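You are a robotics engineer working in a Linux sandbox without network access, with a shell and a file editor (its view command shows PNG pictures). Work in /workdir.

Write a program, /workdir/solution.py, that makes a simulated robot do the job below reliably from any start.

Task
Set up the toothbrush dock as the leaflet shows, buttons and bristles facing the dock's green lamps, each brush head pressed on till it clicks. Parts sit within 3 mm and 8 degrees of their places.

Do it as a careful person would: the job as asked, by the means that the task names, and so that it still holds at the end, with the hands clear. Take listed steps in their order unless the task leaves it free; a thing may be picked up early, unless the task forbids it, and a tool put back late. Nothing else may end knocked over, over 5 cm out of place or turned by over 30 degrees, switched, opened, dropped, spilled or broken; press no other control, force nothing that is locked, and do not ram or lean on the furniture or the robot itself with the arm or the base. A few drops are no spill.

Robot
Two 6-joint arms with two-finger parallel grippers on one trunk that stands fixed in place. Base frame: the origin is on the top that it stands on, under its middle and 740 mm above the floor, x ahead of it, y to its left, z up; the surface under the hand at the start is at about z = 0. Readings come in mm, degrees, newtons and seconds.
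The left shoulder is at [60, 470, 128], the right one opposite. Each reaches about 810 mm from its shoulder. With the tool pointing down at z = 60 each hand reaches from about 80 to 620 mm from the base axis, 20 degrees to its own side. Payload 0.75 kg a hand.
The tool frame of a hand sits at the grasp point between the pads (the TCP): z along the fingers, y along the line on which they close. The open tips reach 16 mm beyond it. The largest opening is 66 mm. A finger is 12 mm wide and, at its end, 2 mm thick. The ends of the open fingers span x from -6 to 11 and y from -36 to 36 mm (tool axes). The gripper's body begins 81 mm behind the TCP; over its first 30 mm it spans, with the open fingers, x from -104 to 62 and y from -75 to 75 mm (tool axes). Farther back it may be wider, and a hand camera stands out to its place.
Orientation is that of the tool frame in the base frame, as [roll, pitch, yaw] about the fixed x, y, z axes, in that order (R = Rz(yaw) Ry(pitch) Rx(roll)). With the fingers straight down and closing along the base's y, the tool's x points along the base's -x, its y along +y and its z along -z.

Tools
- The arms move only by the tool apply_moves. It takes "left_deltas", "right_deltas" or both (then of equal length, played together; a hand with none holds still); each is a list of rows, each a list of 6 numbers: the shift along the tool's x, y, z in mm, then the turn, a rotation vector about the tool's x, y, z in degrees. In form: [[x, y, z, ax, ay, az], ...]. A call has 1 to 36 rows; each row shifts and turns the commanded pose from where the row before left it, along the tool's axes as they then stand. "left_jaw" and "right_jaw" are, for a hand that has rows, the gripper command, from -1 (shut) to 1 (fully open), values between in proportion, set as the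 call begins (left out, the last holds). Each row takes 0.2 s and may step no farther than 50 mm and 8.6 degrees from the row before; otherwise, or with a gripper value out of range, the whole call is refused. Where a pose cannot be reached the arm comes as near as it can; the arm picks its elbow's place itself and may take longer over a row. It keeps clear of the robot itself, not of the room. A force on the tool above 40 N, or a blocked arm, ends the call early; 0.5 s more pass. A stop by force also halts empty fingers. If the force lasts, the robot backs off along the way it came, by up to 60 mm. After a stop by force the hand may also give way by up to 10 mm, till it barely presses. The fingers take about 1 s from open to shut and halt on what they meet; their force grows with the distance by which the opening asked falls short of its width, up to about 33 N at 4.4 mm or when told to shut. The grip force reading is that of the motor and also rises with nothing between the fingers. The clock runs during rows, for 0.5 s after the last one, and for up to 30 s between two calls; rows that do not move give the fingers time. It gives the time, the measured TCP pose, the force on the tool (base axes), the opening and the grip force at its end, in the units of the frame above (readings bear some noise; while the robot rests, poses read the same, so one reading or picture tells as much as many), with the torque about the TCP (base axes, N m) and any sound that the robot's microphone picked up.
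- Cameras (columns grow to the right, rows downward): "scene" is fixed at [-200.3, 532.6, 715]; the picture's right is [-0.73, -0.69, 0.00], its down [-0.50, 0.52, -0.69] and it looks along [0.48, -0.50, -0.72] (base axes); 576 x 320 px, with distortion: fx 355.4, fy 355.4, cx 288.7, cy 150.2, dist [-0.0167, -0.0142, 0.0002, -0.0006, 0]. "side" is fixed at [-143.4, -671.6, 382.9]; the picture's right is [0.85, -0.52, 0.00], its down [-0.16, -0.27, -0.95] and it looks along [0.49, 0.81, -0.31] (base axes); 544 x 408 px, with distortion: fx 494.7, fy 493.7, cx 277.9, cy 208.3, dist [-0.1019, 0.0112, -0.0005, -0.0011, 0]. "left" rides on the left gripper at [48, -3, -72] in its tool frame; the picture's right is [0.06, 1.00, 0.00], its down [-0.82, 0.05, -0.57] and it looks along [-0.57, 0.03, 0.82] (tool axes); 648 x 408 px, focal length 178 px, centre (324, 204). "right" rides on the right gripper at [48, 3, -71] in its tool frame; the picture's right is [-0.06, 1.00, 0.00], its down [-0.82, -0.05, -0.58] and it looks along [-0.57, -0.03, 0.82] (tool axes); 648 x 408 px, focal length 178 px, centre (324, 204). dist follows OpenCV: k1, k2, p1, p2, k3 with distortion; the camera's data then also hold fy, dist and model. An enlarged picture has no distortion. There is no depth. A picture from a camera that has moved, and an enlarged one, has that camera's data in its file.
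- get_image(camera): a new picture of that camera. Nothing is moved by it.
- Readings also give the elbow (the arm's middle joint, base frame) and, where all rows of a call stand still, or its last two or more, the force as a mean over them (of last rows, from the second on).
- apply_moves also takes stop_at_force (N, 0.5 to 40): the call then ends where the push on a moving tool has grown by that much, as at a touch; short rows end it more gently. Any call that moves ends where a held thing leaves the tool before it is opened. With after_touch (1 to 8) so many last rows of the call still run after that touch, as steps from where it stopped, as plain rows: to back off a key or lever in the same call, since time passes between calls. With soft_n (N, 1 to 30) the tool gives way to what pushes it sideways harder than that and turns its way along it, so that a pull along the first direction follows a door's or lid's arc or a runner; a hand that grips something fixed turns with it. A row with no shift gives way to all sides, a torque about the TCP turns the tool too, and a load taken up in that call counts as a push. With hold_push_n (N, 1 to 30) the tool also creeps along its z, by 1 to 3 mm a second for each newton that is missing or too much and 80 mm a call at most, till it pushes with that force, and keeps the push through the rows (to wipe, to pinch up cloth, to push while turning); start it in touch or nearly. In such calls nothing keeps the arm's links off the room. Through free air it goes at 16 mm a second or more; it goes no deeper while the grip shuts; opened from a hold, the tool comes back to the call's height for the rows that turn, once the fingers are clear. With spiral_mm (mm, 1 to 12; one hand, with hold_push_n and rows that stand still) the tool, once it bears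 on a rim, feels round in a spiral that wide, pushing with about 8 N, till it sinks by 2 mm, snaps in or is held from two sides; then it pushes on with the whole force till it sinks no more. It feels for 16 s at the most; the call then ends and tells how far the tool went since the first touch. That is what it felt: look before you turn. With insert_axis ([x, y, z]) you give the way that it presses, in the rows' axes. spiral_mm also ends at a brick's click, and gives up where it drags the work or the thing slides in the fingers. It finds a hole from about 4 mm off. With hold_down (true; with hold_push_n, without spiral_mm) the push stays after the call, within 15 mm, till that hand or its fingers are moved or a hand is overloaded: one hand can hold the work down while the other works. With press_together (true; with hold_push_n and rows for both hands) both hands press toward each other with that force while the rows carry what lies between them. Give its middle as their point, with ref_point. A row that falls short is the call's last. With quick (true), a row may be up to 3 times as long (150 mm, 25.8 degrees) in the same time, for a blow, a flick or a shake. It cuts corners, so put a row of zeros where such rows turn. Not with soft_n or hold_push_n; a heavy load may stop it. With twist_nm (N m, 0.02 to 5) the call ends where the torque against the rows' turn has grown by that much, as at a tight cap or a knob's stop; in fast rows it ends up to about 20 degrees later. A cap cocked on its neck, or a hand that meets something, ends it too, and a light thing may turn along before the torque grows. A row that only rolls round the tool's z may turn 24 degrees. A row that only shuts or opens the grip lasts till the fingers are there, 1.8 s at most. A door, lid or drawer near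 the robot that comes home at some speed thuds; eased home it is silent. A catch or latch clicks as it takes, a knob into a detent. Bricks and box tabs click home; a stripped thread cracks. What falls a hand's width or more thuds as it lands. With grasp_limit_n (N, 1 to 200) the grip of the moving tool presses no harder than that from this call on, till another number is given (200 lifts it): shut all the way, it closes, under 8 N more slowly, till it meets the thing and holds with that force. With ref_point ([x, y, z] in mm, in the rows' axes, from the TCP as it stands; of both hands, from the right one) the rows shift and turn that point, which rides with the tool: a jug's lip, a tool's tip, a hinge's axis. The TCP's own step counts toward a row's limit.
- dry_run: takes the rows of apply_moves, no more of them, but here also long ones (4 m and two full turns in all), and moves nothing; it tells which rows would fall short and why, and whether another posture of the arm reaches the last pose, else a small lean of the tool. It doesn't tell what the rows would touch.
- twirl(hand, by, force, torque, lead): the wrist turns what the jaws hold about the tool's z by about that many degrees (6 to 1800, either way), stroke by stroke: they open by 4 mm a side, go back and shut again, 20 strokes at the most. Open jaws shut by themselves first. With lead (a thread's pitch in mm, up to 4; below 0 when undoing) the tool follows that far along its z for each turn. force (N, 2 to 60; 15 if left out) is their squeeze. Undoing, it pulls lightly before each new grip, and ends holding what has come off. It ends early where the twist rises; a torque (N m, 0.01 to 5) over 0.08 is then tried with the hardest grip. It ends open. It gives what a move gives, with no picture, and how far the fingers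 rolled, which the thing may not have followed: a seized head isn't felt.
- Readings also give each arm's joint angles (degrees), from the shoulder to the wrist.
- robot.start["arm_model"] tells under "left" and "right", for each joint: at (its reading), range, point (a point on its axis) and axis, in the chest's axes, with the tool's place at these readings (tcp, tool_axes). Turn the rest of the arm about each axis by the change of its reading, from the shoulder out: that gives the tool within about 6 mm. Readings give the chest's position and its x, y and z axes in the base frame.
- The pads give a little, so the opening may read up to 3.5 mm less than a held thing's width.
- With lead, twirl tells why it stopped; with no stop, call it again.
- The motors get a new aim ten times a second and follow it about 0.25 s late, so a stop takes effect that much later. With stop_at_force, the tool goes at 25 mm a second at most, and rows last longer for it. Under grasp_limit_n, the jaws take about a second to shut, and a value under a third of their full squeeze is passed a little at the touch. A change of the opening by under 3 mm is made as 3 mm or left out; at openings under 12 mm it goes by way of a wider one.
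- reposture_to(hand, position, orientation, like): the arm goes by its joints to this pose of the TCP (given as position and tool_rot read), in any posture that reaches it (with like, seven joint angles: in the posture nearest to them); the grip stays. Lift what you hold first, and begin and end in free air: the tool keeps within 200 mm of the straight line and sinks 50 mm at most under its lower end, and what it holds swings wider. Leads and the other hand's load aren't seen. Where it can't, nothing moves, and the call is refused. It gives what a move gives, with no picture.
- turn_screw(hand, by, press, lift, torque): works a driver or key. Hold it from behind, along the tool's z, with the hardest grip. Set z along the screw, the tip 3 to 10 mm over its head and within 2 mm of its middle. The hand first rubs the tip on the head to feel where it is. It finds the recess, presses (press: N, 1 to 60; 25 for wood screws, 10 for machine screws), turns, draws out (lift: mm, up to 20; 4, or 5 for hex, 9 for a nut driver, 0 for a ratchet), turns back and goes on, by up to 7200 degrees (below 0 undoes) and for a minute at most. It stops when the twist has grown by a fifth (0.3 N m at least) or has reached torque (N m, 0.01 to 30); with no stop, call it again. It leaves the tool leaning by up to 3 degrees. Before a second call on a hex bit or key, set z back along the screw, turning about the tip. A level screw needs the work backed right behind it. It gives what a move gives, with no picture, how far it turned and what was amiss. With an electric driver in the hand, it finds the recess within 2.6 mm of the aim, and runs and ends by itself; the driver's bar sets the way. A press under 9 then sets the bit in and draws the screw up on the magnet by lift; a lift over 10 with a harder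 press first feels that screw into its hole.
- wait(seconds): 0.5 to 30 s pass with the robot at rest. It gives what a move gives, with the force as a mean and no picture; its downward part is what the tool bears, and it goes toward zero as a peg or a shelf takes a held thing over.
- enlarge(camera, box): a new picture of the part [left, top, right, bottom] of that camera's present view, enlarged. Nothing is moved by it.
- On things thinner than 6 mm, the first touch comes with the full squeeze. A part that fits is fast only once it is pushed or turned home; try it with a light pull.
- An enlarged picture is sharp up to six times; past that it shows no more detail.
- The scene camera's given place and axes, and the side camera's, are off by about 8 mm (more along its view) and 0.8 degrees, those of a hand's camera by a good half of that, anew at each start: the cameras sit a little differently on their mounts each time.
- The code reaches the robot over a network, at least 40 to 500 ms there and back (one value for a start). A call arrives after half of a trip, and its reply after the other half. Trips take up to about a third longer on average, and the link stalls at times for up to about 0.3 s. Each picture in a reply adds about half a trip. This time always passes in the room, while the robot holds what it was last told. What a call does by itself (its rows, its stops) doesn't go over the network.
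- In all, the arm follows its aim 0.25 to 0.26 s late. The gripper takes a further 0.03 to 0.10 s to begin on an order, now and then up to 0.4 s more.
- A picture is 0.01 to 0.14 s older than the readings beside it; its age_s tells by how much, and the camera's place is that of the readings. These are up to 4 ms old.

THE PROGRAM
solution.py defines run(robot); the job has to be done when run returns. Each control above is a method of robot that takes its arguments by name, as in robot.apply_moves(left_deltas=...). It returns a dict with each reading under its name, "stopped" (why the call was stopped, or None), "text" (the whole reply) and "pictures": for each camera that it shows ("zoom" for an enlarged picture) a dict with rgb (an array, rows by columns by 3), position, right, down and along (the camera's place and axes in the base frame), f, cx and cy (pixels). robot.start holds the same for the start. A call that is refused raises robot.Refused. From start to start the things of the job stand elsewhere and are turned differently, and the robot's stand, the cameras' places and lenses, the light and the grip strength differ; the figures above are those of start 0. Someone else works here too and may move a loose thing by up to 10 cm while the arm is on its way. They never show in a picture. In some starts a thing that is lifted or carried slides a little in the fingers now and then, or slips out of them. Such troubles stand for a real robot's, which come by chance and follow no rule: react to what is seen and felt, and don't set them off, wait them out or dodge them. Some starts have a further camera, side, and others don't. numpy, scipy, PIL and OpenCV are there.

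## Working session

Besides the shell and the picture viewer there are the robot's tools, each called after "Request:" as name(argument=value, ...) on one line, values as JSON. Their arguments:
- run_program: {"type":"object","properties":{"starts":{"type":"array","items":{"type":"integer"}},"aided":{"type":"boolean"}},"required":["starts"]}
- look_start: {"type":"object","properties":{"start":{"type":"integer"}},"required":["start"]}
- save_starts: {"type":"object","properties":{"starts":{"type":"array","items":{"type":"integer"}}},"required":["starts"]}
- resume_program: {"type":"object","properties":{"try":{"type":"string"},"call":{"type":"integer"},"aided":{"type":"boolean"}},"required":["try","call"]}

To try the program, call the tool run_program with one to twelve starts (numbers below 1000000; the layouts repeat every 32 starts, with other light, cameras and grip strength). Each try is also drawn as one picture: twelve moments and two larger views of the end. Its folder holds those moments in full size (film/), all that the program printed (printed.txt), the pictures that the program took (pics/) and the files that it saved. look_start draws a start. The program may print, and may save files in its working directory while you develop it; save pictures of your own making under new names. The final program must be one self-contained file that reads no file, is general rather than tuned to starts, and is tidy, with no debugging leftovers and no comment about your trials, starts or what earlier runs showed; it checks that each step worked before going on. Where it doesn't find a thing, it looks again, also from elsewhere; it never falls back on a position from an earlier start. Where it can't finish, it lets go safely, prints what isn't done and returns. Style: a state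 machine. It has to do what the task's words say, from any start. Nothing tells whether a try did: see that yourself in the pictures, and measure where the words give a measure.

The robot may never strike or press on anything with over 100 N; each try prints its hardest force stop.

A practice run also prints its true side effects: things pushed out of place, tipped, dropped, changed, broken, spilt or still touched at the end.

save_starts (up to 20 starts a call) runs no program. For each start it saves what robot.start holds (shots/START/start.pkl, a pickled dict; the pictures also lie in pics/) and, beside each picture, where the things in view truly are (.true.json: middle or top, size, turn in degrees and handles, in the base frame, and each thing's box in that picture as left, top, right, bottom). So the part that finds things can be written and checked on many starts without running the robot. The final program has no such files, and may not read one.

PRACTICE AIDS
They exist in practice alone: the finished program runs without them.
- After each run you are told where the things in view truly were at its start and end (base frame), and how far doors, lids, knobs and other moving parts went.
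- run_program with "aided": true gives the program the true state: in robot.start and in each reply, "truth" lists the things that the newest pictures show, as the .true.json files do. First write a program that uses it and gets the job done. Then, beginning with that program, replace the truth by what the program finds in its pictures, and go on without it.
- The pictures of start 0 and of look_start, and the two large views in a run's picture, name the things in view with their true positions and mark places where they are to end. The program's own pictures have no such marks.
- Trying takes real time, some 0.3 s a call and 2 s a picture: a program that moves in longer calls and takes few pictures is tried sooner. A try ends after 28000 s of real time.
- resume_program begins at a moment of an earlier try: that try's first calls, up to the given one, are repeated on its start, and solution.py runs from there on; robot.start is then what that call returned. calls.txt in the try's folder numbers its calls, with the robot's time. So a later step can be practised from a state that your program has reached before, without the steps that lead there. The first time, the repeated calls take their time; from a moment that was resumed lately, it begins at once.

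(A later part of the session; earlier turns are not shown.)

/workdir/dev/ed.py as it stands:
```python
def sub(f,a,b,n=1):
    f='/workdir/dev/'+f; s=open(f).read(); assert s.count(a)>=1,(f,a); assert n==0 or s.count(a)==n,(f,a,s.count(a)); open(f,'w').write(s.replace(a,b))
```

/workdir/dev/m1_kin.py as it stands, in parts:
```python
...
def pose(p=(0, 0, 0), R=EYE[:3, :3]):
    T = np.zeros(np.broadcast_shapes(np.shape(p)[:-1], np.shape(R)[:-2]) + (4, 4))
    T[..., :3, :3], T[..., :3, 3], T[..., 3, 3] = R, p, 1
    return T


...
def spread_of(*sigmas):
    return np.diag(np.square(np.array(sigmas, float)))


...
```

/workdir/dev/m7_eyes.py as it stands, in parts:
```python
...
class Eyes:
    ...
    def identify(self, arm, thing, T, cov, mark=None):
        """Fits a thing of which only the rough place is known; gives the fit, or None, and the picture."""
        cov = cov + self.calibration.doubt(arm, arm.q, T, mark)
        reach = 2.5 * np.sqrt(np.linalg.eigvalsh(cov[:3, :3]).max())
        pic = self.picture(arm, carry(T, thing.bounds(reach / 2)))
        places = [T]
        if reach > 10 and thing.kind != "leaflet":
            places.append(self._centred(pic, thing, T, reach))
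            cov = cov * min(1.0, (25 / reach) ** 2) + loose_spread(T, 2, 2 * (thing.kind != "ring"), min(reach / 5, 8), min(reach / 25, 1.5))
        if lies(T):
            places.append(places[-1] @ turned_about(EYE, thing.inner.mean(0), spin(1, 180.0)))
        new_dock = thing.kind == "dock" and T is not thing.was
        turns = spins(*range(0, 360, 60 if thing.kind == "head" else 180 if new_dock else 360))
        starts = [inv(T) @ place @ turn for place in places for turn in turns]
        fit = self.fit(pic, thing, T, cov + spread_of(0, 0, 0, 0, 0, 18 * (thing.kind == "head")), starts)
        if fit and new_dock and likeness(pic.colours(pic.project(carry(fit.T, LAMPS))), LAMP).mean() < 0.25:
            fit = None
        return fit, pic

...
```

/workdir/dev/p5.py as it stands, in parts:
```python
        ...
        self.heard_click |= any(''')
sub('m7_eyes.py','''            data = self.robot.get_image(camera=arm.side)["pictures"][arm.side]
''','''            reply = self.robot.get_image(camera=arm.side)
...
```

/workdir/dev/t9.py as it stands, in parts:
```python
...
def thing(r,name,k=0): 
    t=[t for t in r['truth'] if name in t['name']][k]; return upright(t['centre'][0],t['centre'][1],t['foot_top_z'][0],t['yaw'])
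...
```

```bash
cd /workdir/dev; sed -n 401,760p m8_job.py
```

```text
        return self.going_on()

    def going_on(self):
        """The state from which to go on after an interruption."""
        if not any(arm.load for arm in self.arms):
            return State.CHOOSE
        if self.step.failures >= MOST_FAILURES + 3:
            return State.LET_GO
        return State.CARRY if self.step.ready and self.carries < 3 and self.step.failures < MOST_FAILURES else State.PUT_ASIDE

    def planner(self):
        part = self.step.part
        return Planner(self.arms, self.placed(but=part), part, self.step.seat if self.step.ready else None)

    def choose(self):
        """Takes the next step that is open and can be done, and plans the part's next move."""
        for self.step in self.errands[:1]:
            if self.step.part.T is not None and self.step.failures < MOST_FAILURES + 2:
                self.plan = self.planner().best(self.step.barred, aside=True)
                if self.plan:
                    trace_plan(self)  # DEV
                    return State.PICK
        self.errands = []
        steps = [step for step in self.steps if not step.done and step.failures < MOST_FAILURES and step.part.T is not None and step.ready]
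        if not steps:
            self.step = self.plan = None
            return State.SURVEY if self.sought(MOST_SEARCHES) else State.VERIFY
        self.step = step = self.first_of([step for step in steps if step.part.kind == steps[0].part.kind])
        if step.part.kind == "handle" and not (step.part.sighted or step.front_sought or lies(step.part.T)):
            return State.FIND_FRONT
        self.plan = self.planner().best(step.barred)
        if self.plan:
            trace_plan(self)  # DEV
            return State.PICK
        step.failures += 3
        self.errands = self.errands_to_free(step)
        if not self.errands:
            raise Lost(step.part)
        return State.CHOOSE

    def first_of(self, steps):
        """The first of these steps, unless it takes another order to keep the earlier parts from shutting in a later seat."""
        def seat_cost(step, before):
            placed = dict(self.placed(but=step.part)) | {other.part: other.seat for other in before}
            planner = Planner(self.arms, list(placed.items()), step.part, step.seat)
            return min(planner.seat_costs(arm, grasps_of(step.part, EYE)).min() for arm in self.arms)

        if len(steps) == 1 or steps[0].part.kind == "ring":
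            return steps[0]
        return min(permutations(steps), key=lambda order: max(AWKWARD, *(seat_cost(step, order[:k]) for k, step in enumerate(order))))[0]

    def errands_to_free(self, step):
        """For a part that is hemmed in: the steps of the fewest seated handles or loose heads in its way, and its own; each part goes aside."""
        tall = [other for other in self.steps if other is not step and other.part.T is not None and other.part.kind == ("handle" if other.done else "head")]
        tall.sort(key=lambda other: np.linalg.norm(other.part.T[:2, 3] - carry(step.part.T, step.part.middle)[:2]))
        for count in range(1, min(len(tall), 3) + 1):
            gone = [other.part for other in tall[:count]]
            rest = [(thing, T) for thing, T in self.placed(but=step.part) if thing not in gone]
            if Planner(self.arms, rest, step.part, None).best(aside=True):
                return tall[:count] + [step]
        return []

    def find_front(self):
        """Looks at a handle from one side after the other till its panel shows."""
        step, handle = self.step, self.step.part
        step.front_sought = True
        (near, far), from_front = self.arms_near(handle.T), set()
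        for arm, turn in ((near, 0), (near, 110), (near, -110), (far, 40), (far, 180), (near, 180)):
            if handle.sighted or handle.faced and arm in from_front:
                continue
            if handle.faced:
                from_front.add(arm)
            if self.visit(arm, handle, handle.T, spin(2, 0 if handle.faced else turn) @ -handle.T[:3, 1]):
                self.remeasure(arm, handle, loose_spread(handle.T, 2.5, 3, 0.5, 0.6))
                if handle.faced and step.on_base:
                    self.judge(step, arm)
        return State.CHOOSE

    def see_part(self, cov, most_turn):
        """Measures the part that is to be picked, and tells by how much it is spun; the grasp follows only a slight spin."""
        part, before = self.step.part, self.step.part.T
        self.remeasure(self.plan.arm, part, cov)
        turn = yaw_of(inv(before) @ part.T)
        if lies(part.T) or abs(turn) > most_turn and part.kind != "tray":
            self.plan.tool = upright(0, 0, 0, -turn) @ self.plan.tool
        return abs(turn)

    def approach(self):
        """Brings the open fingers down round the part, with a last look while they are still clear of it."""
        part, plan, arm = self.step.part, self.plan, self.plan.arm
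        height, clear = RISE_OVER[part.kind], carry(part.T, part.shape.corners)[:, 2].max() + 20 - carry(part.T @ plan.tool, PAD)[2]
        for lower in (clear, 10) if clear < height - 25 else (10,):
            turn = self.see_part(loose_spread(part.T, 2.5, 3, 0.5, 0.6), 20)
            cost = hand_cost(Space(arm, None, self.placed()), (part.T @ plan.tool)[None], np.array([plan.opening]), 20.0)[0]
            if not np.isfinite(cost) or turn > 20 and not lies(part.T):
                raise Interrupted("the grasp no longer fits")
            arm.slide(*shifted(part.T @ plan.tool, np.outer((height - 8, lower), UP)))
            height = lower + 4
        arm.correct(0.6)

    def pick(self):
        part, plan, arm = self.step.part, self.plan, self.plan.arm
        stays = self.step.on_base and not self.errands and (part.kind == "head" or self.step.seated and part.faced and abs(self.step.twist) < 25)
        self.step.barred.append((arm, plan.tool))
        self.go(arm, arm.joints_for(shifted(part.T @ plan.tool, RISE_OVER[part.kind] * UP)), plan.opening)
        self.approach()
        for _ in range(3):
            arm.settle(part.T @ plan.tool, 0.9)
            self.see_part(loose_spread(part.T, 1.0, 1.5, 0.5, 0.4), 6)
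            off = six(inv(part.T @ plan.tool) @ arm.tool)
            trace("grasp off", off)  # DEV
            miss = np.abs(off[:3] / (1.5, 1.0, 2.0)).max()
            if miss < 1:
                break
        if miss > 2.2:
            raise Interrupted("the fingers do not get round the part")
        if stays:
            self.eyes.measure(arm, self.step.base, loose_spread(self.step.base.T, 1.0, 0.7), self.step.focus)
        arm.set_opening(0.0)
        trace("grip", arm.opening, plan.width)  # DEV
        if not max(plan.width - 5, 0.3) < arm.opening < plan.width + 2.5:
            raise Interrupted("the fingers did not close on the part")
        if part.kind == "tray":   # the closing fingers turn it square with them
            skew = wrap(4 * np.degrees(np.arctan2(plan.tool[1, 1], plan.tool[0, 1]))) / 4
            part.put(turned_about(part.T, carry(arm.tool, PAD), spin(2, skew)))
        in_hand = inv(arm.tool) @ part.T
        in_hand[1, 3] -= carry(in_hand, carry(plan.tool, PAD))[1]
        arm.load, arm.in_hand, arm.held_width = part, in_hand, arm.opening
        part.rests_on = part.mark = part.level = None
        self.goal_turn, self.carries = EYE, 0
        if stays:
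            plan.spot = None
            return State.PRESS if part.kind == "head" else State.TURN
        self.step.done = self.step.seated = False
        self.rise(arm, CARRY_RISE, 10.0)
        self.see_load(arm)
        self.step.barred.pop()
        part.holder = None
        if not part.faced and plan.spot is None and self.step.failures < MOST_FAILURES // 2:
            self.step.failures += 2
            return State.PUT_ASIDE
        return State.CARRY

    def goal(self):
        """Where the part in the hand is to go."""
        return (self.step.seat if self.plan.spot is None else self.plan.spot) @ self.goal_turn

    def upward(self):
        return self.step.seat[:3, 2] if self.plan.spot is None else UP

    def aim(self, height):
        """The tool's pose with the part so high over its goal."""
        return shifted(self.goal(), height * self.upward()) @ inv(self.plan.arm.in_hand)

    def height(self):
        """How high the part is over its goal."""
        return (self.step.part.T - self.goal())[:3, 3] @ self.upward()

    def stuck_on(self):
        """Whether the part in the hand is a head so far down its shaft that it would lift the handle."""
        step = self.step
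        return step.part.kind == "head" and self.plan.spot is None and step.base.T is not None and self.height() < SHAFT_GRIP

    def carry(self):
        arm, part = self.plan.arm, self.step.part
        self.goal_turn, turns = EYE, likenesses_of(part)
        self.carries += 1
        tools = self.goal() @ turns @ inv(arm.in_hand)
        space = Space(arm, None, self.placed(but=part) + [(part, self.goal())])
        cost = hand_cost(space, tools, np.full(len(tools), self.plan.opening), CARRY_RISE)
        cost += np.linalg.norm((arm.joints_for(tools) - arm.goal) * JOINT_COST, axis=1) / 150
        if not np.isfinite(cost).any():
            self.carries += 3
            raise Interrupted("the part can't be placed as it is held")
        self.goal_turn = turns[cost.argmin()]
        self.go(arm, arm.joints_for(self.aim(CARRY_RISE)))
        return State.ALIGN if self.plan.spot is None else State.SET_DOWN

    def put_aside(self):
        """Finds a spot on the table for a part that can't go to its seat as it is held."""
        self.step.barred.append((self.plan.arm, self.plan.tool))
        self.plan.spot = self.planner().spot_for(self.plan.arm, self.plan.opening)
        return State.LET_GO if self.plan.spot is None else State.CARRY

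    def set_down(self):
        arm = self.plan.arm
        self.eyes.measure_load(arm)
        arm.slide(self.aim(16.0))
        arm.correct(0.6)
        arm.settle(self.aim(6.0), 1.0)
        if not self.lower(1.0, -1.0, -3.0, -5.0, -7.0, -9.0):
            raise Interrupted("the part did not meet the table")
        return State.RELEASE

    def lower(self, *heights):
        """Lowers the part through these heights over its goal till something bears it, and tells whether something does."""
        arm = self.plan.arm
        for height in heights:
            arm.slide(self.aim(height), pace=4.0)
            trace("lower", height, self.height(), arm.force)  # DEV
            if arm.force[2] > TOUCH or height <= -3 and self.height() > height + 2:
                return True
        return False

    def see_base(self, arm, least):
        """Measures the base, if at least so many points of its outline are in sight."""
        base, focus = self.step.base, self.step.focus
        if self.eyes.shows(arm, arm.q, base, focus) >= least:
            self.remeasure(arm, base, loose_spread(base.T, 1.0, 0.7, 0.5, 0.4), focus)

    def peek(self, arm):
        """Moves aside, and tips the hand, as far as it takes for the camera to see the base past the part in the hand."""
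        space, hover, views = self.space(arm), self.aim(CARRY_RISE), []
        asides = np.vstack([[0, 0, 0], around(25, [0], 8), around(50, [0], 8)]) @ self.goal()[:3, :3].T
        for tip, spread in ((0, 1), (14, 1), (0, 2), (28, 1)):
            postures = arm.joints_for(shifted(hover @ step_of((0, 0, 0, 0, tip, 0)), spread * asides + tip * UP))
            for q, aside in zip(postures, spread * np.linalg.norm(asides, axis=1)):
                if joint_room(q) > 0.5 and space.gaps(q[None], arm.opening, load_balls(arm)).min() > 10:
                    shown = self.eyes.shows(arm, q, self.step.base, self.step.focus)
                    views.append((min(shown, 120) - 0.6 * aside - tip - 100 * (shown < 45), aside + tip, q))
            if any(worth > 10 for worth, _, _ in views):
                break
        worth, way, q = max(views, key=lambda view: view[0], default=(0, 0, None))
        trace("peek", worth, way)  # DEV
        if way:
            self.travel(arm, q)
        return way > 0

    def align(self):
        arm, step = self.plan.arm, self.step
        height, within = ENTRY[step.part.kind] + 4.0, AIM_WITHIN[step.part.kind]
        aside = self.peek(arm)
        if self.see_load(arm) and self.carries < 3:
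            return State.CARRY
        self.see_base(arm, 35)
        if aside:
            self.travel(arm, arm.joints_for(self.aim(CARRY_RISE)))
        arm.slide(self.aim(CARRY_RISE), self.aim(height + 10))
        arm.correct(0.6)
        for attempt in range(4):
            arm.settle(self.aim(height), within, arm.in_hand[:3, 3])
            if self.see_load(arm) and self.carries < 3:
                return State.CARRY
            self.see_base(arm, 90)
            off = six(inv(self.goal() @ pose(height * UP)) @ step.part.T)
            trace("align", attempt, off)  # DEV
            if np.linalg.norm(off[:2]) < within + 0.15 * attempt and abs(off[2]) < 3 and np.abs(off[3:]).max() < 1 + 0.3 * attempt:
                break
        return State.INSERT

    def insert(self):
        kind = self.step.part.kind
        self.lower(ENTRY[kind] - 3.5, ENTRY[kind] - 6.5)
        if self.height() > ENTRY[kind] - 2.7:
            raise Interrupted("the part does not go on")
        if kind == "head":
            return State.PRESS
        self.lower(0.5, -2.5)
        if self.height() > SEATED_WITHIN[kind][0]:
            raise Interrupted("the part does not go down")
        return State.RELEASE

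    def press(self):
        """Pushes the head down its shaft, with no more force than keeps it going, till it clicks."""
        arm, seat, force = self.plan.arm, self.goal(), 0.0
        arm.heard_click = home = False
        while not home and force < MOST_FORCE and carry(inv(seat) @ arm.tool, PAD)[2] > 6.5:
            before, home = self.height(), arm.heard_click   # one more stroke follows the click
            arm.push(self.aim(before - 2.5), -force * seat[:3, 2], seat[:3, 3])
            trace("press", force, six(inv(self.goal()) @ arm.load.T), arm.force, arm.heard_click, carry(inv(seat) @ arm.tool, PAD)[2], arm.opening)  # DEV
            arm.correct(0.5, arm.joints_for(self.aim(self.height())))
            if self.height() > before - 1.5 and not arm.heard_click:
                force += 2.5
                if force in (7.5, 15.0):
                    self.eyes.measure_load(arm)
        self.step.full_presses += force >= MOST_FORCE
        return State.RELEASE

    def turn(self):
        """Twists a handle on its post till the brush faces the lamps."""
        arm = self.plan.arm
        arm.slide(turned_about(arm.tool_at(arm.goal), self.step.part.T[:3, 3], spin(2, -self.step.twist)), pace=5.0)
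        return State.RELEASE

    def release(self):
        arm, step = self.plan.arm, self.step
        arm.relax()
        step.clicked |= arm.heard_click and self.stuck_on()
        height = 0.0 if step.clicked else max(self.height(), 0.0)
        step.part.put(shifted(self.goal(), height * self.upward()) @ upright(0, 0, 0, yaw_of(inv(self.goal()) @ step.part.T)))
        step.part.rests_on = step.base if self.plan.spot is None else None
        step.part.level = None if step.part.rests_on or lies(step.part.T) else 0.0
        step.part.last_view, step.part.fell_at = (arm, arm.q), step.part.T[:3, 3]
        step.part.sighted = step.front_sought = False
        arm.load, arm.heard_click, self.errands = None, False, self.errands[1:]
        arm.set_opening(self.plan.opening)
        self.rise(arm, RISE_OVER[step.part.kind], 12.0)
        return State.CHECK

    def check(self):
        arm, step = self.plan.arm, self.step
        try:
            self.remeasure(arm, step.part, loose_spread(step.part.T, 1.5, 3.0, 1.5, 1.2))
            if self.plan.spot is None:
                self.judge(step, arm)
        except Lost:
            if self.plan.spot is not None:
                raise
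            self.review(step)
        if step.seated and step.base is self.dock and not step.part.sighted:
            step.front_sought = True
            self.review(step)
        step.failures += 0 if step.done else 1 if self.plan.spot is None else 0.5
        return State.CHOOSE

    def recover(self):
        """Gets the hands clear after a mishap, and goes on from what is left."""
        for arm in self.arms:
            if arm in self.parked:
                continue
            if arm.dropped:
                self.note_drop(arm)
            if arm.load and self.stuck_on() and self.step.on_base:
                return State.RELEASE
            if not arm.load and self.plan and arm is self.plan.arm and arm.opening < self.plan.opening - 3:
                arm.set_opening(self.plan.opening)
            self.rise(arm, np.clip(CLEAR_HEIGHT - arm.tool[2, 3], 0, CARRY_RISE if arm.load else 90.0), 12.0)
        return State.SURVEY if self.sought(1) else self.going_on()

    def verify(self):
        """Looks the finished dock over, and opens again any step that no longer holds."""
        self.reviews += 1
        done = [step for step in self.steps if step.done]
        if not done or self.reviews > 3:
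            return State.PARK
        for step in done:
            if step.part.kind == "handle":
                self.review(step)
        return State.PARK if all(step.done for step in done) else State.CHOOSE

    def let_go(self):
        """Lowers a part that can't be put anywhere else till it touches, and opens the fingers."""
        for arm in self.arms:
            if arm.load:
                with suppress(Interrupted):
                    self.rise(arm, -arm.load.T[2, 3], 8.0, stop_at_force=8)
                self.note_drop(arm)
                arm.set_opening(self.plan.opening)
                self.rise(arm, 90.0)
        return State.SURVEY if self.mishaps < MOST_MISHAPS else State.PARK

    def park(self):
        for arm in self.arms:
            self.make_room(arm)
        return State.DONE


def run(robot):
    Job(robot).run()
```

```bash
cd /workdir/dev; cat > /tmp/e.py <<'E'
from ed import sub
sub('m7_eyes.py','''        fit = self.fit(pic, thing, T, cov + spread_of(0, 0, 0, 0, 0, 18 * (thing.kind == "head")), starts)
''','''        fit = self.fit(pic, thing, T, cov + spread_of(0, 0, 0, 0, 0, 18 * (thing.kind == "head")), starts)
        if not fit and thing.kind in ("dock", "tray"):
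            fit = self.fit(pic, thing, T, cov, [start @ pose((along, 0, 0)) for start in starts[-len(turns):] for along in (-30, -15, 15, 30)])
''',1)
E
PYTHONPATH=. python3 /tmp/e.py; python3 build.py; cat m3_edge.py | sed -n 60,175p
```

```text
2580 lines
            return ramp(sat, 0.36, 0.2) * ramp(top, 15, 35)
        if stuff == BLACK:
            return ramp(warm, 0.3, 0.14) * ramp(top, 150, 100) * ramp(sat, 0.45, 0.3)
        if stuff == STEEL:
            return ramp(sat, 0.6, 0.4)
        return ramp(warm, 0.16, 0.04) * ramp(sat, 0.42, 0.3)
    weakest = HUES[stuff][2]
    return hue_match(rgb, stuff) * ramp(vividness(rgb), weakest - 0.12, weakest)


def find_edges(pic, uv, normal, stuff, reach, keep=3):
    """The best few edges along each normal: their offsets in pixels and their merits."""
    offsets = np.arange(-reach - 5, reach + 6)
    along = np.column_stack([-normal[:, 1], normal[:, 0]])
    grid = uv[:, None] + offsets[None, :, None] * normal[:, None]
    profile = np.mean([pic.colours(grid + k * along[:, None]) for k in (-2, -1, 0, 1, 2)], 0)
    slope = gaussian_filter1d(profile, 1.0, axis=1, order=1)
    inside = (np.roll(profile, 2, 1) + np.roll(profile, 3, 1)) / 2
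    outside = (np.roll(profile, -2, 1) + np.roll(profile, -3, 1)) / 2
    strength = np.linalg.norm(slope, axis=2)
    shading = 0.7 * np.roll(strength, 3, 1) * (stuff == ROUNDED)[:, None]   # the soft slope of a rounded edge is no outline
    merit = 1 - np.exp(-np.maximum(strength - shading - 1.0, 0) / (3 + 0.04 * np.minimum(inside.max(2), outside.max(2))))
    for kind in np.unique(stuff):
        rows = stuff == kind
        a, b = inside[rows], outside[rows]
        fits = likeness(a, kind)
        if kind in (WHITE, ROUNDED):
            fits *= np.maximum(ramp(a.min(2) - b.min(2), 0, 0.12 * a.min(2) + 8), ramp(saturation(b) - saturation(a), 0.05, 0.2))
        elif kind == SHADED:
            contrast = np.log((a.mean(2) + 10) / (b.mean(2) + 10))
            fits *= np.maximum(np.maximum(ramp(contrast, 0, 0.15), 0.7 * ramp(-contrast, 0.1, 0.5)), ramp(saturation(b) - saturation(a), 0.05, 0.2))
        elif kind in (BLACK, BUTTON):
            fits = np.maximum(fits * ramp(b.max(2) - a.max(2), -4, 10), ramp(b.max(2) / (a.max(2) + 5), 1.35, 1.8) * ramp(a.max(2), 125, 95))
        elif kind == SLATE:
            fits *= 1 - 0.8 * likeness(b, kind) * ramp(np.abs(a.max(2) - b.max(2)), 70, 35)
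        elif kind != STEEL:
            paler = ramp(vividness(a) - vividness(b), 0.02, 0.16)
            fits = hue_match(a, kind) * ramp(vividness(a) / HUES[kind][2], 0.5, 0.8) * np.maximum(paler, 1 - 0.8 * hue_match(b, kind))
        merit[rows] *= fits
    before, after = np.roll(strength, 1, 1), np.roll(strength, -1, 1)
    merit *= (strength >= before) & (strength > after) & (np.abs(offsets) <= reach) & pic.holds(grid, 3)
    best = np.argsort(-merit, 1)[:, :keep]
    fine = offsets + np.clip(0.5 * (before - after) / np.minimum(before - 2 * strength + after, -1e-6), -0.5, 0.5)
    return np.take_along_axis(fine, best, 1), np.take_along_axis(merit, best, 1)


def sight_lines(pic, shape, T, others):
    """A thing's unhidden outline in a picture: pixels, normals, stuff, pixels moved per step of its pose, and which are its ends."""
    M = inv(pic.camera) @ T
    points, normals, stuff = shape.outline(inv(M)[:3, 3])
    c = carry(M, points)
    uv = pic.centre + pic.f * c[:, :2] / np.maximum(c[:, 2:], 1.0)
    ok = (c[:, 2] > 12) & pic.holds(uv, 4)
    for other, place in others:
        if ok.any():
            back = inv(place)
            ok[ok] = ~other.blocks(carry(back, pic.camera[:3, 3]), carry(back @ T, points[ok]), 1.5)
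    points, normals, stuff, c, uv = points[ok], normals[ok], stuff[ok], c[ok], uv[ok]
    flat = (normals @ M[:3, :3].T)[:, :2]
    scale = pic.f / (c[:, 2] * np.linalg.norm(flat, axis=1))
    at_end = (np.abs(points[:, 0]) > END_FROM) & (np.abs(normals[:, 0]) > 0.4)
    return uv, unit(flat), stuff, np.hstack([normals, np.radians(np.cross(points, normals))]) * scale[:, None], at_end


class Fit:
    """A pose found in a picture, the information that the edges gave about it, and which points of the outline were found."""

    def __init__(self, T, info, found=(), ends=(), miss=9.0, surprise=0.0):
        self.T, self.info, self.count, self.ends, self.miss = T, info, np.sum(found), ends, miss
        self.surprise = surprise  # DEV
        self.share = np.mean(found) if self.count and surprise < MOST_SURPRISE else 0.0
        self.merit = self.share - 0.15 * miss - 0.004 * surprise ** 2


def fit_pose(pic, shape, T, cov, others=(), start=None, rounds=5):
    """Fits a shape's outline to the edges in a picture, given a prior pose and its covariance in the shape's axes."""
    prior, weight = T, np.linalg.inv(cov)
    T, spread = (T, cov) if start is None else (start, cov / 5)
    fit = Fit(T, np.zeros((6, 6)))
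    for turn in range(rounds):
        uv, normal, stuff, J, at_end = sight_lines(pic, shape, T, others)
        if len(uv) < 8:
            return fit
        doubt = np.sqrt(np.einsum("ij,jk,ik->i", J, spread, J))
        found, merits = find_edges(pic, uv, normal, stuff, int(np.clip(2.5 * np.percentile(doubt, 85) + 3, 4, 70)))
        away, step = six(inv(prior) @ T), np.zeros(6)
        for shrink in (1.5, 1.0, 0.7, 0.5, 0.35, 0.25, 0.17, 0.12):
            width = np.maximum(doubt * shrink, 0.7)[:, None]
            miss = found - (J @ step)[:, None]
            vote = merits * np.exp(-0.5 * (miss / width) ** 2)
            vote /= vote.sum(1, keepdims=True) + 0.08
            vote /= width ** 2 + EDGE_BIAS ** 2
            info = (J * vote.sum(1, keepdims=True)).T @ J
            step = np.linalg.solve(info + weight, J.T @ (vote * found).sum(1) - weight @ away)
        T = T @ step_of(step)
        slack = np.hypot(1, SHAPE_ERROR * np.linalg.norm(J[:, :3], axis=1))
        miss = np.where(merits > 0.15, np.abs(found - (J @ step)[:, None]), 99).min(1) / slack
        good, away = miss < 1.5, six(inv(prior) @ T)
        fit = Fit(T, info, good, good[at_end], np.sqrt(np.mean(miss[good] ** 2)) if good.any() else 9.0, np.sqrt(away @ weight @ away))
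        spread = spread * 0.12
        if turn >= 1 and np.percentile(doubt, 85) < 6 and np.abs(J @ step).max() < 1.0:
            break
    return fit


def best_fit(pic, shape, priors, others):
    """The best fit from several prior poses; while it is poor, it is begun again from scattered poses."""
    fit, (T, cov) = max(((fit_pose(pic, shape, *prior, others), prior) for prior in priors), key=lambda pair: pair[0].merit)
    steps = np.random.default_rng(0).multivariate_normal(np.zeros(6), cov, 4)
    for step in np.vstack([steps, -steps]):
        if fit.share > 0.88:
            break
        fit = max(fit, fit_pose(pic, shape, T, cov, others, T @ step_of(step)), key=lambda fit: fit.merit)
    return fit
```

Request:
run_program(starts=[169,173,180,181,182,183,184,185], aided=true)

```text
start 169: the program ran to its end; ended at 895 s after 542 calls; force stops 0; side effects: none; picture: runs/048_start169/film.png
truly, at the start (base frame, mm): toothbrush dock middle [280.0, 88.0, 21.0], turned -163.0 degrees; drip tray middle [191.0, 251.0, 8.0], turned -20.0 degrees; pink toothbrush handle middle [192.0, 402.0, 93.0], turned -107.0 degrees; yellow name ring middle [389.0, -245.0, 5.0], turned -45.0 degrees; black toothbrush handle middle [259.0, 514.0, 93.0], turned -143.0 degrees; green name ring middle [234.0, -224.0, 5.0], turned 119.0 degrees; teal toothbrush handle middle [226.0, 457.0, 93.0], turned -111.0 degrees; orange name ring middle [449.0, 29.0, 5.0], turned -147.0 degrees; brush head middle [401.0, -55.0, 50.0], turned -93.0 degrees; brush head middle [398.0, -110.0, 50.0], turned -93.0 degrees; brush head middle [395.0, -165.0, 50.0], turned -93.0 degrees; handle block middle [225.0, 458.0, 12.0], turned -121.0 degrees; leaflet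 middle [599.0, 264.0, 133.0], turned -93.0 degrees; peg board middle [400.0, -110.0, 14.0], turned -93.0 degrees
truly, at the end (base frame, mm): toothbrush dock middle [280.0, 88.0, 21.0], turned -163.0 degrees; drip tray middle [282.0, 82.0, 32.0], turned 17.0 degrees; pink toothbrush handle middle [339.0, 101.0, 116.0], turned -163.0 degrees; yellow name ring middle [339.0, 101.0, 173.0], turned -37.0 degrees; black toothbrush handle middle [281.0, 83.0, 116.0], turned -163.0 degrees; green name ring middle [281.0, 83.0, 173.0], turned 37.0 degrees; teal toothbrush handle middle [224.0, 66.0, 116.0], turned -163.0 degrees; orange name ring middle [224.0, 66.0, 173.0], turned 100.0 degrees; brush head middle [223.0, 67.0, 215.0], turned -163.0 degrees; brush head middle [339.0, 103.0, 215.0], turned -163.0 degrees; brush head middle [281.0, 85.0, 215.0], turned -164.0 degrees; handle block middle [225.0, 458.0, 12.0], turned -121.0 degrees
The dock is set up.

start 173: the program ran to its end; ended at 928 s after 509 calls; force stops 0; side effects: none; picture: runs/048_start173/film.png
truly, at the start (base frame, mm): toothbrush dock middle [226.0, -66.0, 21.0], turned -53.0 degrees; drip tray middle [352.0, 526.0, 8.0], turned -15.0 degrees; pink toothbrush handle middle [473.0, 199.0, 93.0], turned -51.0 degrees; yellow name ring middle [575.0, -236.0, 5.0], turned 92.0 degrees; black toothbrush handle middle [417.0, 317.0, 93.0], turned -87.0 degrees; green name ring middle [422.0, 122.0, 5.0], turned -45.0 degrees; teal toothbrush handle middle [445.0, 258.0, 93.0], turned -57.0 degrees; orange name ring middle [409.0, -87.0, 5.0], turned 67.0 degrees; brush head middle [504.0, -43.0, 50.0], turned -90.0 degrees; brush head middle [504.0, -98.0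, 50.0], turned -90.0 degrees; brush head middle [504.0, -153.0, 50.0], turned -90.0 degrees; peg board middle [506.0, -98.0, 14.0], turned -90.0 degrees; leaflet middle [662.0, 67.0, 133.0], turned -89.0 degrees; handle block middle [445.0, 258.0, 12.0], turned -65.0 degrees
truly, at the end (base frame, mm): toothbrush dock middle [226.0, -66.0, 21.0], turned -53.0 degrees; drip tray middle [231.0, -64.0, 32.0], turned 127.0 degrees; pink toothbrush handle middle [194.0, -15.0, 116.0], turned -54.0 degrees; yellow name ring middle [194.0, -16.0, 173.0], turned 170.0 degrees; black toothbrush handle middle [230.0, -64.0, 116.0], turned -55.0 degrees; green name ring middle [231.0, -64.0, 173.0], turned -139.0 degrees; teal toothbrush handle middle [267.0, -111.0, 116.0], turned -53.0 degrees; orange name ring middle [266.0, -111.0, 173.0], turned 83.0 degrees; brush head middle [265.0, -113.0, 215.0], turned -51.0 degrees; brush head middle [192.0, -17.0, 215.0], turned -52.0 degrees; brush head middle [229.0, -65.0, 215.0], turned -53.0 degrees; handle block middle [444.0, 258.0, 12.0], turned -65.0 degrees
The dock is set up.

start 180: the program ran to its end; ended at 792 s after 521 calls; force stops 0; side effects: none; picture: runs/048_start180/film.png
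truly, at the start (base frame, mm): toothbrush dock middle [365.0, 177.0, 21.0], turned -21.0 degrees; drip tray middle [222.0, 404.0, 8.0], turned -132.0 degrees; pink toothbrush handle middle [382.0, 354.0, 93.0], turned -96.0 degrees; yellow name ring middle [143.0, 9.0, 5.0], turned -139.0 degrees; black toothbrush handle middle [427.0, 476.0, 93.0], turned -132.0 degrees; green name ring middle [365.0, 27.0, 5.0], turned -90.0 degrees; teal toothbrush handle middle [404.0, 415.0, 93.0], turned -102.0 degrees; orange name ring middle [276.0, 30.0, 5.0], turned 11.0 degrees; brush head middle [474.0, -48.0, 50.0], turned -95.0 degrees; brush head middle [469.0, -102.0, 50.0], turned -95.0 degrees; brush head middle [464.0, -157.0, 50.0], turned -95.0 degrees; handle block middle [404.0, 415.0, 12.0], turned -110.0 degrees; peg board middle [471.0, -103.0, 14.0], turned -95.0 degrees
truly, at the end (base frame, mm): toothbrush dock middle [365.0, 177.0, 21.0], turned -21.0 degrees; drip tray middle [367.0, 181.0, 32.0], turned 159.0 degrees; pink toothbrush handle middle [312.0, 203.0, 116.0], turned -21.0 degrees; yellow name ring middle [312.0, 203.0, 173.0], turned -151.0 degrees; black toothbrush handle middle [367.0, 182.0, 116.0], turned -20.0 degrees; green name ring middle [367.0, 181.0, 173.0], turned -69.0 degrees; teal toothbrush handle middle [423.0, 160.0, 116.0], turned -21.0 degrees; orange name ring middle [423.0, 160.0, 173.0], turned 40.0 degrees; brush head middle [423.0, 159.0, 215.0], turned -20.0 degrees; brush head middle [311.0, 201.0, 215.0], turned -21.0 degrees; brush head middle [366.0, 180.0, 215.0], turned -20.0 degrees; handle block middle [402.0, 416.0, 12.0], turned -110.0 degrees
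The dock is set up.

start 181: the program ran to its end; ended at 1030 s after 586 calls; force stops 0; side effects: none; picture: runs/048_start181/film.png
truly, at the start (base frame, mm): toothbrush dock middle [292.0, 87.0, 21.0], turned -179.0 degrees; drip tray middle [73.0, 240.0, 8.0], turned -28.0 degrees; pink toothbrush handle middle [284.0, 279.0, 93.0], turned -110.0 degrees; yellow name ring middle [107.0, 8.0, 5.0], turned -6.0 degrees; black toothbrush handle middle [357.0, 387.0, 93.0], turned -146.0 degrees; green name ring middle [135.0, 70.0, 5.0], turned -31.0 degrees; teal toothbrush handle middle [321.0, 333.0, 93.0], turned -116.0 degrees; orange name ring middle [170.0, -95.0, 5.0], turned -150.0 degrees; brush head middle [334.0, -47.0, 50.0], turned -85.0 degrees; brush head middle [339.0, -101.0, 50.0], turned -85.0 degrees; brush head middle [343.0, -156.0, 50.0], turned -85.0 degrees; peg board middle [341.0, -101.0, 14.0], turned -85.0 degrees; leaflet middle [514.0, 100.0, 133.0], turned -90.0 degrees; handle block middle [321.0, 333.0, 12.0], turned -124.0 degrees
truly, at the end (base frame, mm): toothbrush dock middle [292.0, 87.0, 21.0], turned -179.0 degrees; drip tray middle [292.0, 82.0, 32.0], turned 1.0 degrees; pink toothbrush handle middle [352.0, 84.0, 116.0], turned -179.0 degrees; yellow name ring middle [352.0, 84.0, 173.0], turned 36.0 degrees; black toothbrush handle middle [292.0, 82.0, 116.0], turned -178.0 degrees; green name ring middle [292.0, 83.0, 173.0], turned 13.0 degrees; teal toothbrush handle middle [232.0, 81.0, 116.0], turned -178.0 degrees; orange name ring middle [232.0, 81.0, 173.0], turned -148.0 degrees; brush head middle [232.0, 83.0, 215.0], turned -178.0 degrees; brush head middle [352.0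, 86.0, 215.0], turned -180.0 degrees; brush head middle [291.0, 84.0, 215.0], turned -177.0 degrees; handle block middle [319.0, 334.0, 12.0], turned -124.0 degrees
The dock is set up.

start 182: the program ran to its end; ended at 906 s after 504 calls; force stops 0; side effects: none; picture: runs/048_start182/film.png
truly, at the start (base frame, mm): toothbrush dock middle [125.0, 156.0, 21.0], turned -179.0 degrees; drip tray middle [276.0, 421.0, 8.0], turned -123.0 degrees; pink toothbrush handle middle [422.0, 147.0, 93.0], turned -63.0 degrees; yellow name ring middle [442.0, -100.0, 5.0], turned 170.0 degrees; black toothbrush handle middle [392.0, 273.0, 93.0], turned -99.0 degrees; green name ring middle [130.0, -5.0, 5.0], turned -154.0 degrees; teal toothbrush handle middle [407.0, 210.0, 93.0], turned -69.0 degrees; orange name ring middle [440.0, 11.0, 5.0], turned 99.0 degrees; brush head middle [298.0, -93.0, 50.0], turned -113.0 degrees; brush head middle [277.0, -143.0, 50.0], turned -113.0 degrees; brush head middle [256.0, -194.0, 50.0], turned -113.0 degrees; peg board middle [278.0, -144.0, 14.0], turned -113.0 degrees; handle block middle [407.0, 210.0, 12.0], turned -77.0 degrees; leaflet middle [607.0, 88.0, 133.0], turned -96.0 degrees
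truly, at the end (base frame, mm): toothbrush dock middle [125.0, 156.0, 21.0], turned -179.0 degrees; drip tray middle [126.0, 151.0, 32.0], turned 2.0 degrees; pink toothbrush handle middle [186.0, 152.0, 116.0], turned -180.0 degrees; yellow name ring middle [185.0, 152.0, 173.0], turned 6.0 degrees; black toothbrush handle middle [126.0, 151.0, 116.0], turned -178.0 degrees; green name ring middle [126.0, 151.0, 173.0], turned 178.0 degrees; teal toothbrush handle middle [65.0, 149.0, 116.0], turned -178.0 degrees; orange name ring middle [65.0, 149.0, 173.0], turned 26.0 degrees; brush head middle [186.0, 154.0, 215.0], turned -179.0 degrees; brush head middle [66.0, 151.0, 215.0], turned -180.0 degrees; brush head middle [126.0, 153.0, 215.0], turned -179.0 degrees; handle block middle [406.0, 211.0, 12.0], turned -76.0 degrees; peg board middle [276.0, -147.0, 14.0], turned -112.0 degrees
The dock is set up.

start 183: the program ran to its end; ended at 743 s after 502 calls; force stops 0; side effects: none; picture: runs/048_start183/film.png
truly, at the start (base frame, mm): toothbrush dock middle [236.0, 2.0, 21.0], turned -58.0 degrees; drip tray middle [161.0, 226.0, 8.0], turned 96.0 degrees; pink toothbrush handle middle [444.0, -16.0, 93.0], turned -67.0 degrees; yellow name ring middle [58.0, -275.0, 5.0], turned -76.0 degrees; black toothbrush handle middle [424.0, 112.0, 93.0], turned -103.0 degrees; green name ring middle [292.0, -180.0, 5.0], turned -33.0 degrees; teal toothbrush handle middle [434.0, 48.0, 93.0], turned -73.0 degrees; orange name ring middle [458.0, -156.0, 5.0], turned 45.0 degrees; brush head middle [510.0, -254.0, 50.0], turned -103.0 degrees; brush head middle [498.0, -307.0, 50.0], turned -103.0 degrees; brush head middle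 [486.0, -361.0, 50.0], turned -103.0 degrees; handle block middle [434.0, 48.0, 12.0], turned -81.0 degrees; leaflet middle [621.0, 18.0, 133.0], turned -81.0 degrees; peg board middle [500.0, -308.0, 14.0], turned -103.0 degrees
truly, at the end (base frame, mm): toothbrush dock middle [236.0, 1.0, 21.0], turned -58.0 degrees; drip tray middle [241.0, 3.0, 32.0], turned 122.0 degrees; pink toothbrush handle middle [209.0, 55.0, 116.0], turned -59.0 degrees; black toothbrush handle middle [241.0, 4.0, 116.0], turned -58.0 degrees; green name ring middle [241.0, 4.0, 173.0], turned -159.0 degrees; teal toothbrush handle middle [272.0, -47.0, 116.0], turned -59.0 degrees; orange name ring middle [272.0, -46.0, 173.0], turned 68.0 degrees; brush head middle [239.0, 3.0, 215.0], turned -56.0 degrees; brush head middle [208.0, 54.0, 215.0], turned -58.0 degrees; brush head middle [270.0, -48.0, 215.0], turned -57.0 degrees; peg board middle [497.0, -309.0, 14.0], turned -103.0 degrees
The dock is set up.

start 184: the program ran to its end; ended at 809 s after 515 calls; force stops 0; side effects: none; picture: runs/048_start184/film.png
truly, at the start (base frame, mm): toothbrush dock middle [299.0, 146.0, 21.0], turned -125.0 degrees; drip tray middle [245.0, 376.0, 8.0], turned -44.0 degrees; pink toothbrush handle middle [475.0, 303.0, 93.0], turned -62.0 degrees; yellow name ring middle [389.0, -64.0, 5.0], turned 141.0 degrees; black toothbrush handle middle [444.0, 429.0, 93.0], turned -98.0 degrees; green name ring middle [187.0, -256.0, 5.0], turned -73.0 degrees; teal toothbrush handle middle [459.0, 366.0, 93.0], turned -68.0 degrees; orange name ring middle [498.0, -271.0, 5.0], turned -154.0 degrees; brush head middle [279.0, -112.0, 50.0], turned -69.0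 degrees; brush head middle [299.0, -163.0, 50.0], turned -69.0 degrees; brush head middle [319.0, -214.0, 50.0], turned -69.0 degrees; peg board middle [301.0, -162.0, 14.0], turned -69.0 degrees; handle block middle [459.0, 366.0, 12.0], turned -76.0 degrees; leaflet middle [655.0, 156.0, 133.0], turned -83.0 degrees
truly, at the end (base frame, mm): toothbrush dock middle [299.0, 146.0, 21.0], turned -125.0 degrees; drip tray middle [304.0, 143.0, 32.0], turned -125.0 degrees; pink toothbrush handle middle [338.0, 192.0, 116.0], turned -124.0 degrees; yellow name ring middle [338.0, 192.0, 173.0], turned 28.0 degrees; black toothbrush handle middle [303.0, 143.0, 116.0], turned -124.0 degrees; green name ring middle [303.0, 144.0, 173.0], turned -67.0 degrees; teal toothbrush handle middle [269.0, 94.0, 116.0], turned -125.0 degrees; orange name ring middle [269.0, 94.0, 173.0], turned 150.0 degrees; brush head middle [267.0, 95.0, 215.0], turned -125.0 degrees; brush head middle [302.0, 144.0, 215.0], turned -125.0 degrees; brush head middle [336.0, 193.0, 215.0], turned -124.0 degrees; handle block middle [458.0, 366.0, 12.0], turned -76.0 degrees; peg board middle [300.0, -160.0, 14.0], turned -69.0 degrees
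The dock is set up.

start 185: the program ran to its end; ended at 1061 s after 534 calls; force stops 0; side effects: none; picture: runs/048_start185/film.png
truly, at the start (base frame, mm): toothbrush dock middle [166.0, 84.0, 21.0], turned 75.0 degrees; drip tray middle [-10.0, 246.0, 8.0], turned 109.0 degrees; pink toothbrush handle middle [340.0, 302.0, 93.0], turned -46.0 degrees; yellow name ring middle [71.0, -90.0, 5.0], turned -170.0 degrees; black toothbrush handle middle [276.0, 415.0, 93.0], turned -82.0 degrees; green name ring middle [409.0, -209.0, 5.0], turned -96.0 degrees; teal toothbrush handle middle [308.0, 358.0, 93.0], turned -52.0 degrees; orange name ring middle [295.0, -23.0, 5.0], turned 167.0 degrees; brush head middle [154.0, -102.0, 50.0], turned -72.0 degrees; brush head middle [171.0, -154.0, 50.0], turned -72.0 degrees; brush head middle [188.0, -207.0, 50.0], turned -72.0 degrees; handle block middle [308.0, 358.0, 12.0], turned -60.0 degrees; leaflet middle [550.0, 158.0, 133.0], turned -90.0 degrees; peg board middle [173.0, -154.0, 14.0], turned -72.0 degrees
truly, at the end (base frame, mm): toothbrush dock middle [166.0, 84.0, 21.0], turned 75.0 degrees; drip tray middle [162.0, 84.0, 32.0], turned 75.0 degrees; pink toothbrush handle middle [145.0, 27.0, 116.0], turned 74.0 degrees; yellow name ring middle [145.0, 26.0, 173.0], turned 174.0 degrees; black toothbrush handle middle [162.0, 84.0, 116.0], turned 74.0 degrees; green name ring middle [161.0, 84.0, 173.0], turned 48.0 degrees; teal toothbrush handle middle [178.0, 142.0, 116.0], turned 75.0 degrees; orange name ring middle [177.0, 143.0, 173.0], turned -117.0 degrees; brush head middle [179.0, 142.0, 215.0], turned 75.0 degrees; brush head middle [147.0, 26.0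, 215.0], turned 73.0 degrees; brush head middle [163.0, 84.0, 215.0], turned 73.0 degrees; handle block middle [307.0, 359.0, 12.0], turned -60.0 degrees; peg board middle [170.0, -159.0, 14.0], turned -73.0 degrees
The dock is set up.
```

```bash
cd /workdir/runs; for r in 048*; do echo == $r; grep -h 'INTERRUPTED\|LOST\|BUG\|REJECT' $r/log.txt | cut -c1-130 | awk '{k=$0; sub(/^[ 0-9.]+/,"",k); print}' | head -14; done; grep 'judge yellow' 048_start183/log.txt | cut -c1-200
```

```text
== 048_start169
[57 t111] REJECT ends 28 8
[87 t182] REJECT ends 27 0
[87 t182] REJECT ends 54 0
[88 t182] REJECT ends 54 0
[88 t182] REJECT ends 54 0
[88 t182] LOST drip tray
[105 t216] REJECT ends 62 1
[105 t216] REJECT ends 62 1
[107 t224] REJECT ends 62 0
[107 t224] REJECT ends 62 0
[362 t598] INTERRUPTED stopped in row 9 (right hand): the held thing left the tool; the commanded pose is now the measured one
== 048_start173
== 048_start180
[59 t125] REJECT ends 28 8
[88 t187] INTERRUPTED a pose was out of reach
== 048_start181
[235 t413] INTERRUPTED the grasp no longer fits
[402 t697] INTERRUPTED stopped in row 19 (left hand): the held thing left the tool; the commanded pose is now the measured one
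[520 t922] INTERRUPTED the part can't be placed as it is held
== 048_start182
[172 t360] REJECT ends 0 0.0
[275 t527] INTERRUPTED the part can't be placed as it is held
[340 t644] INTERRUPTED the grasp no longer fits
== 048_start183
[252 t420] REJECT ends 0 0
== 048_start184
== 048_start185
[342 t679] LOST brush head 1
[314 t498] judge yellow ring [ 0.22  0.23  0.5   0.1   0.08 -0.02] True 0.0
```

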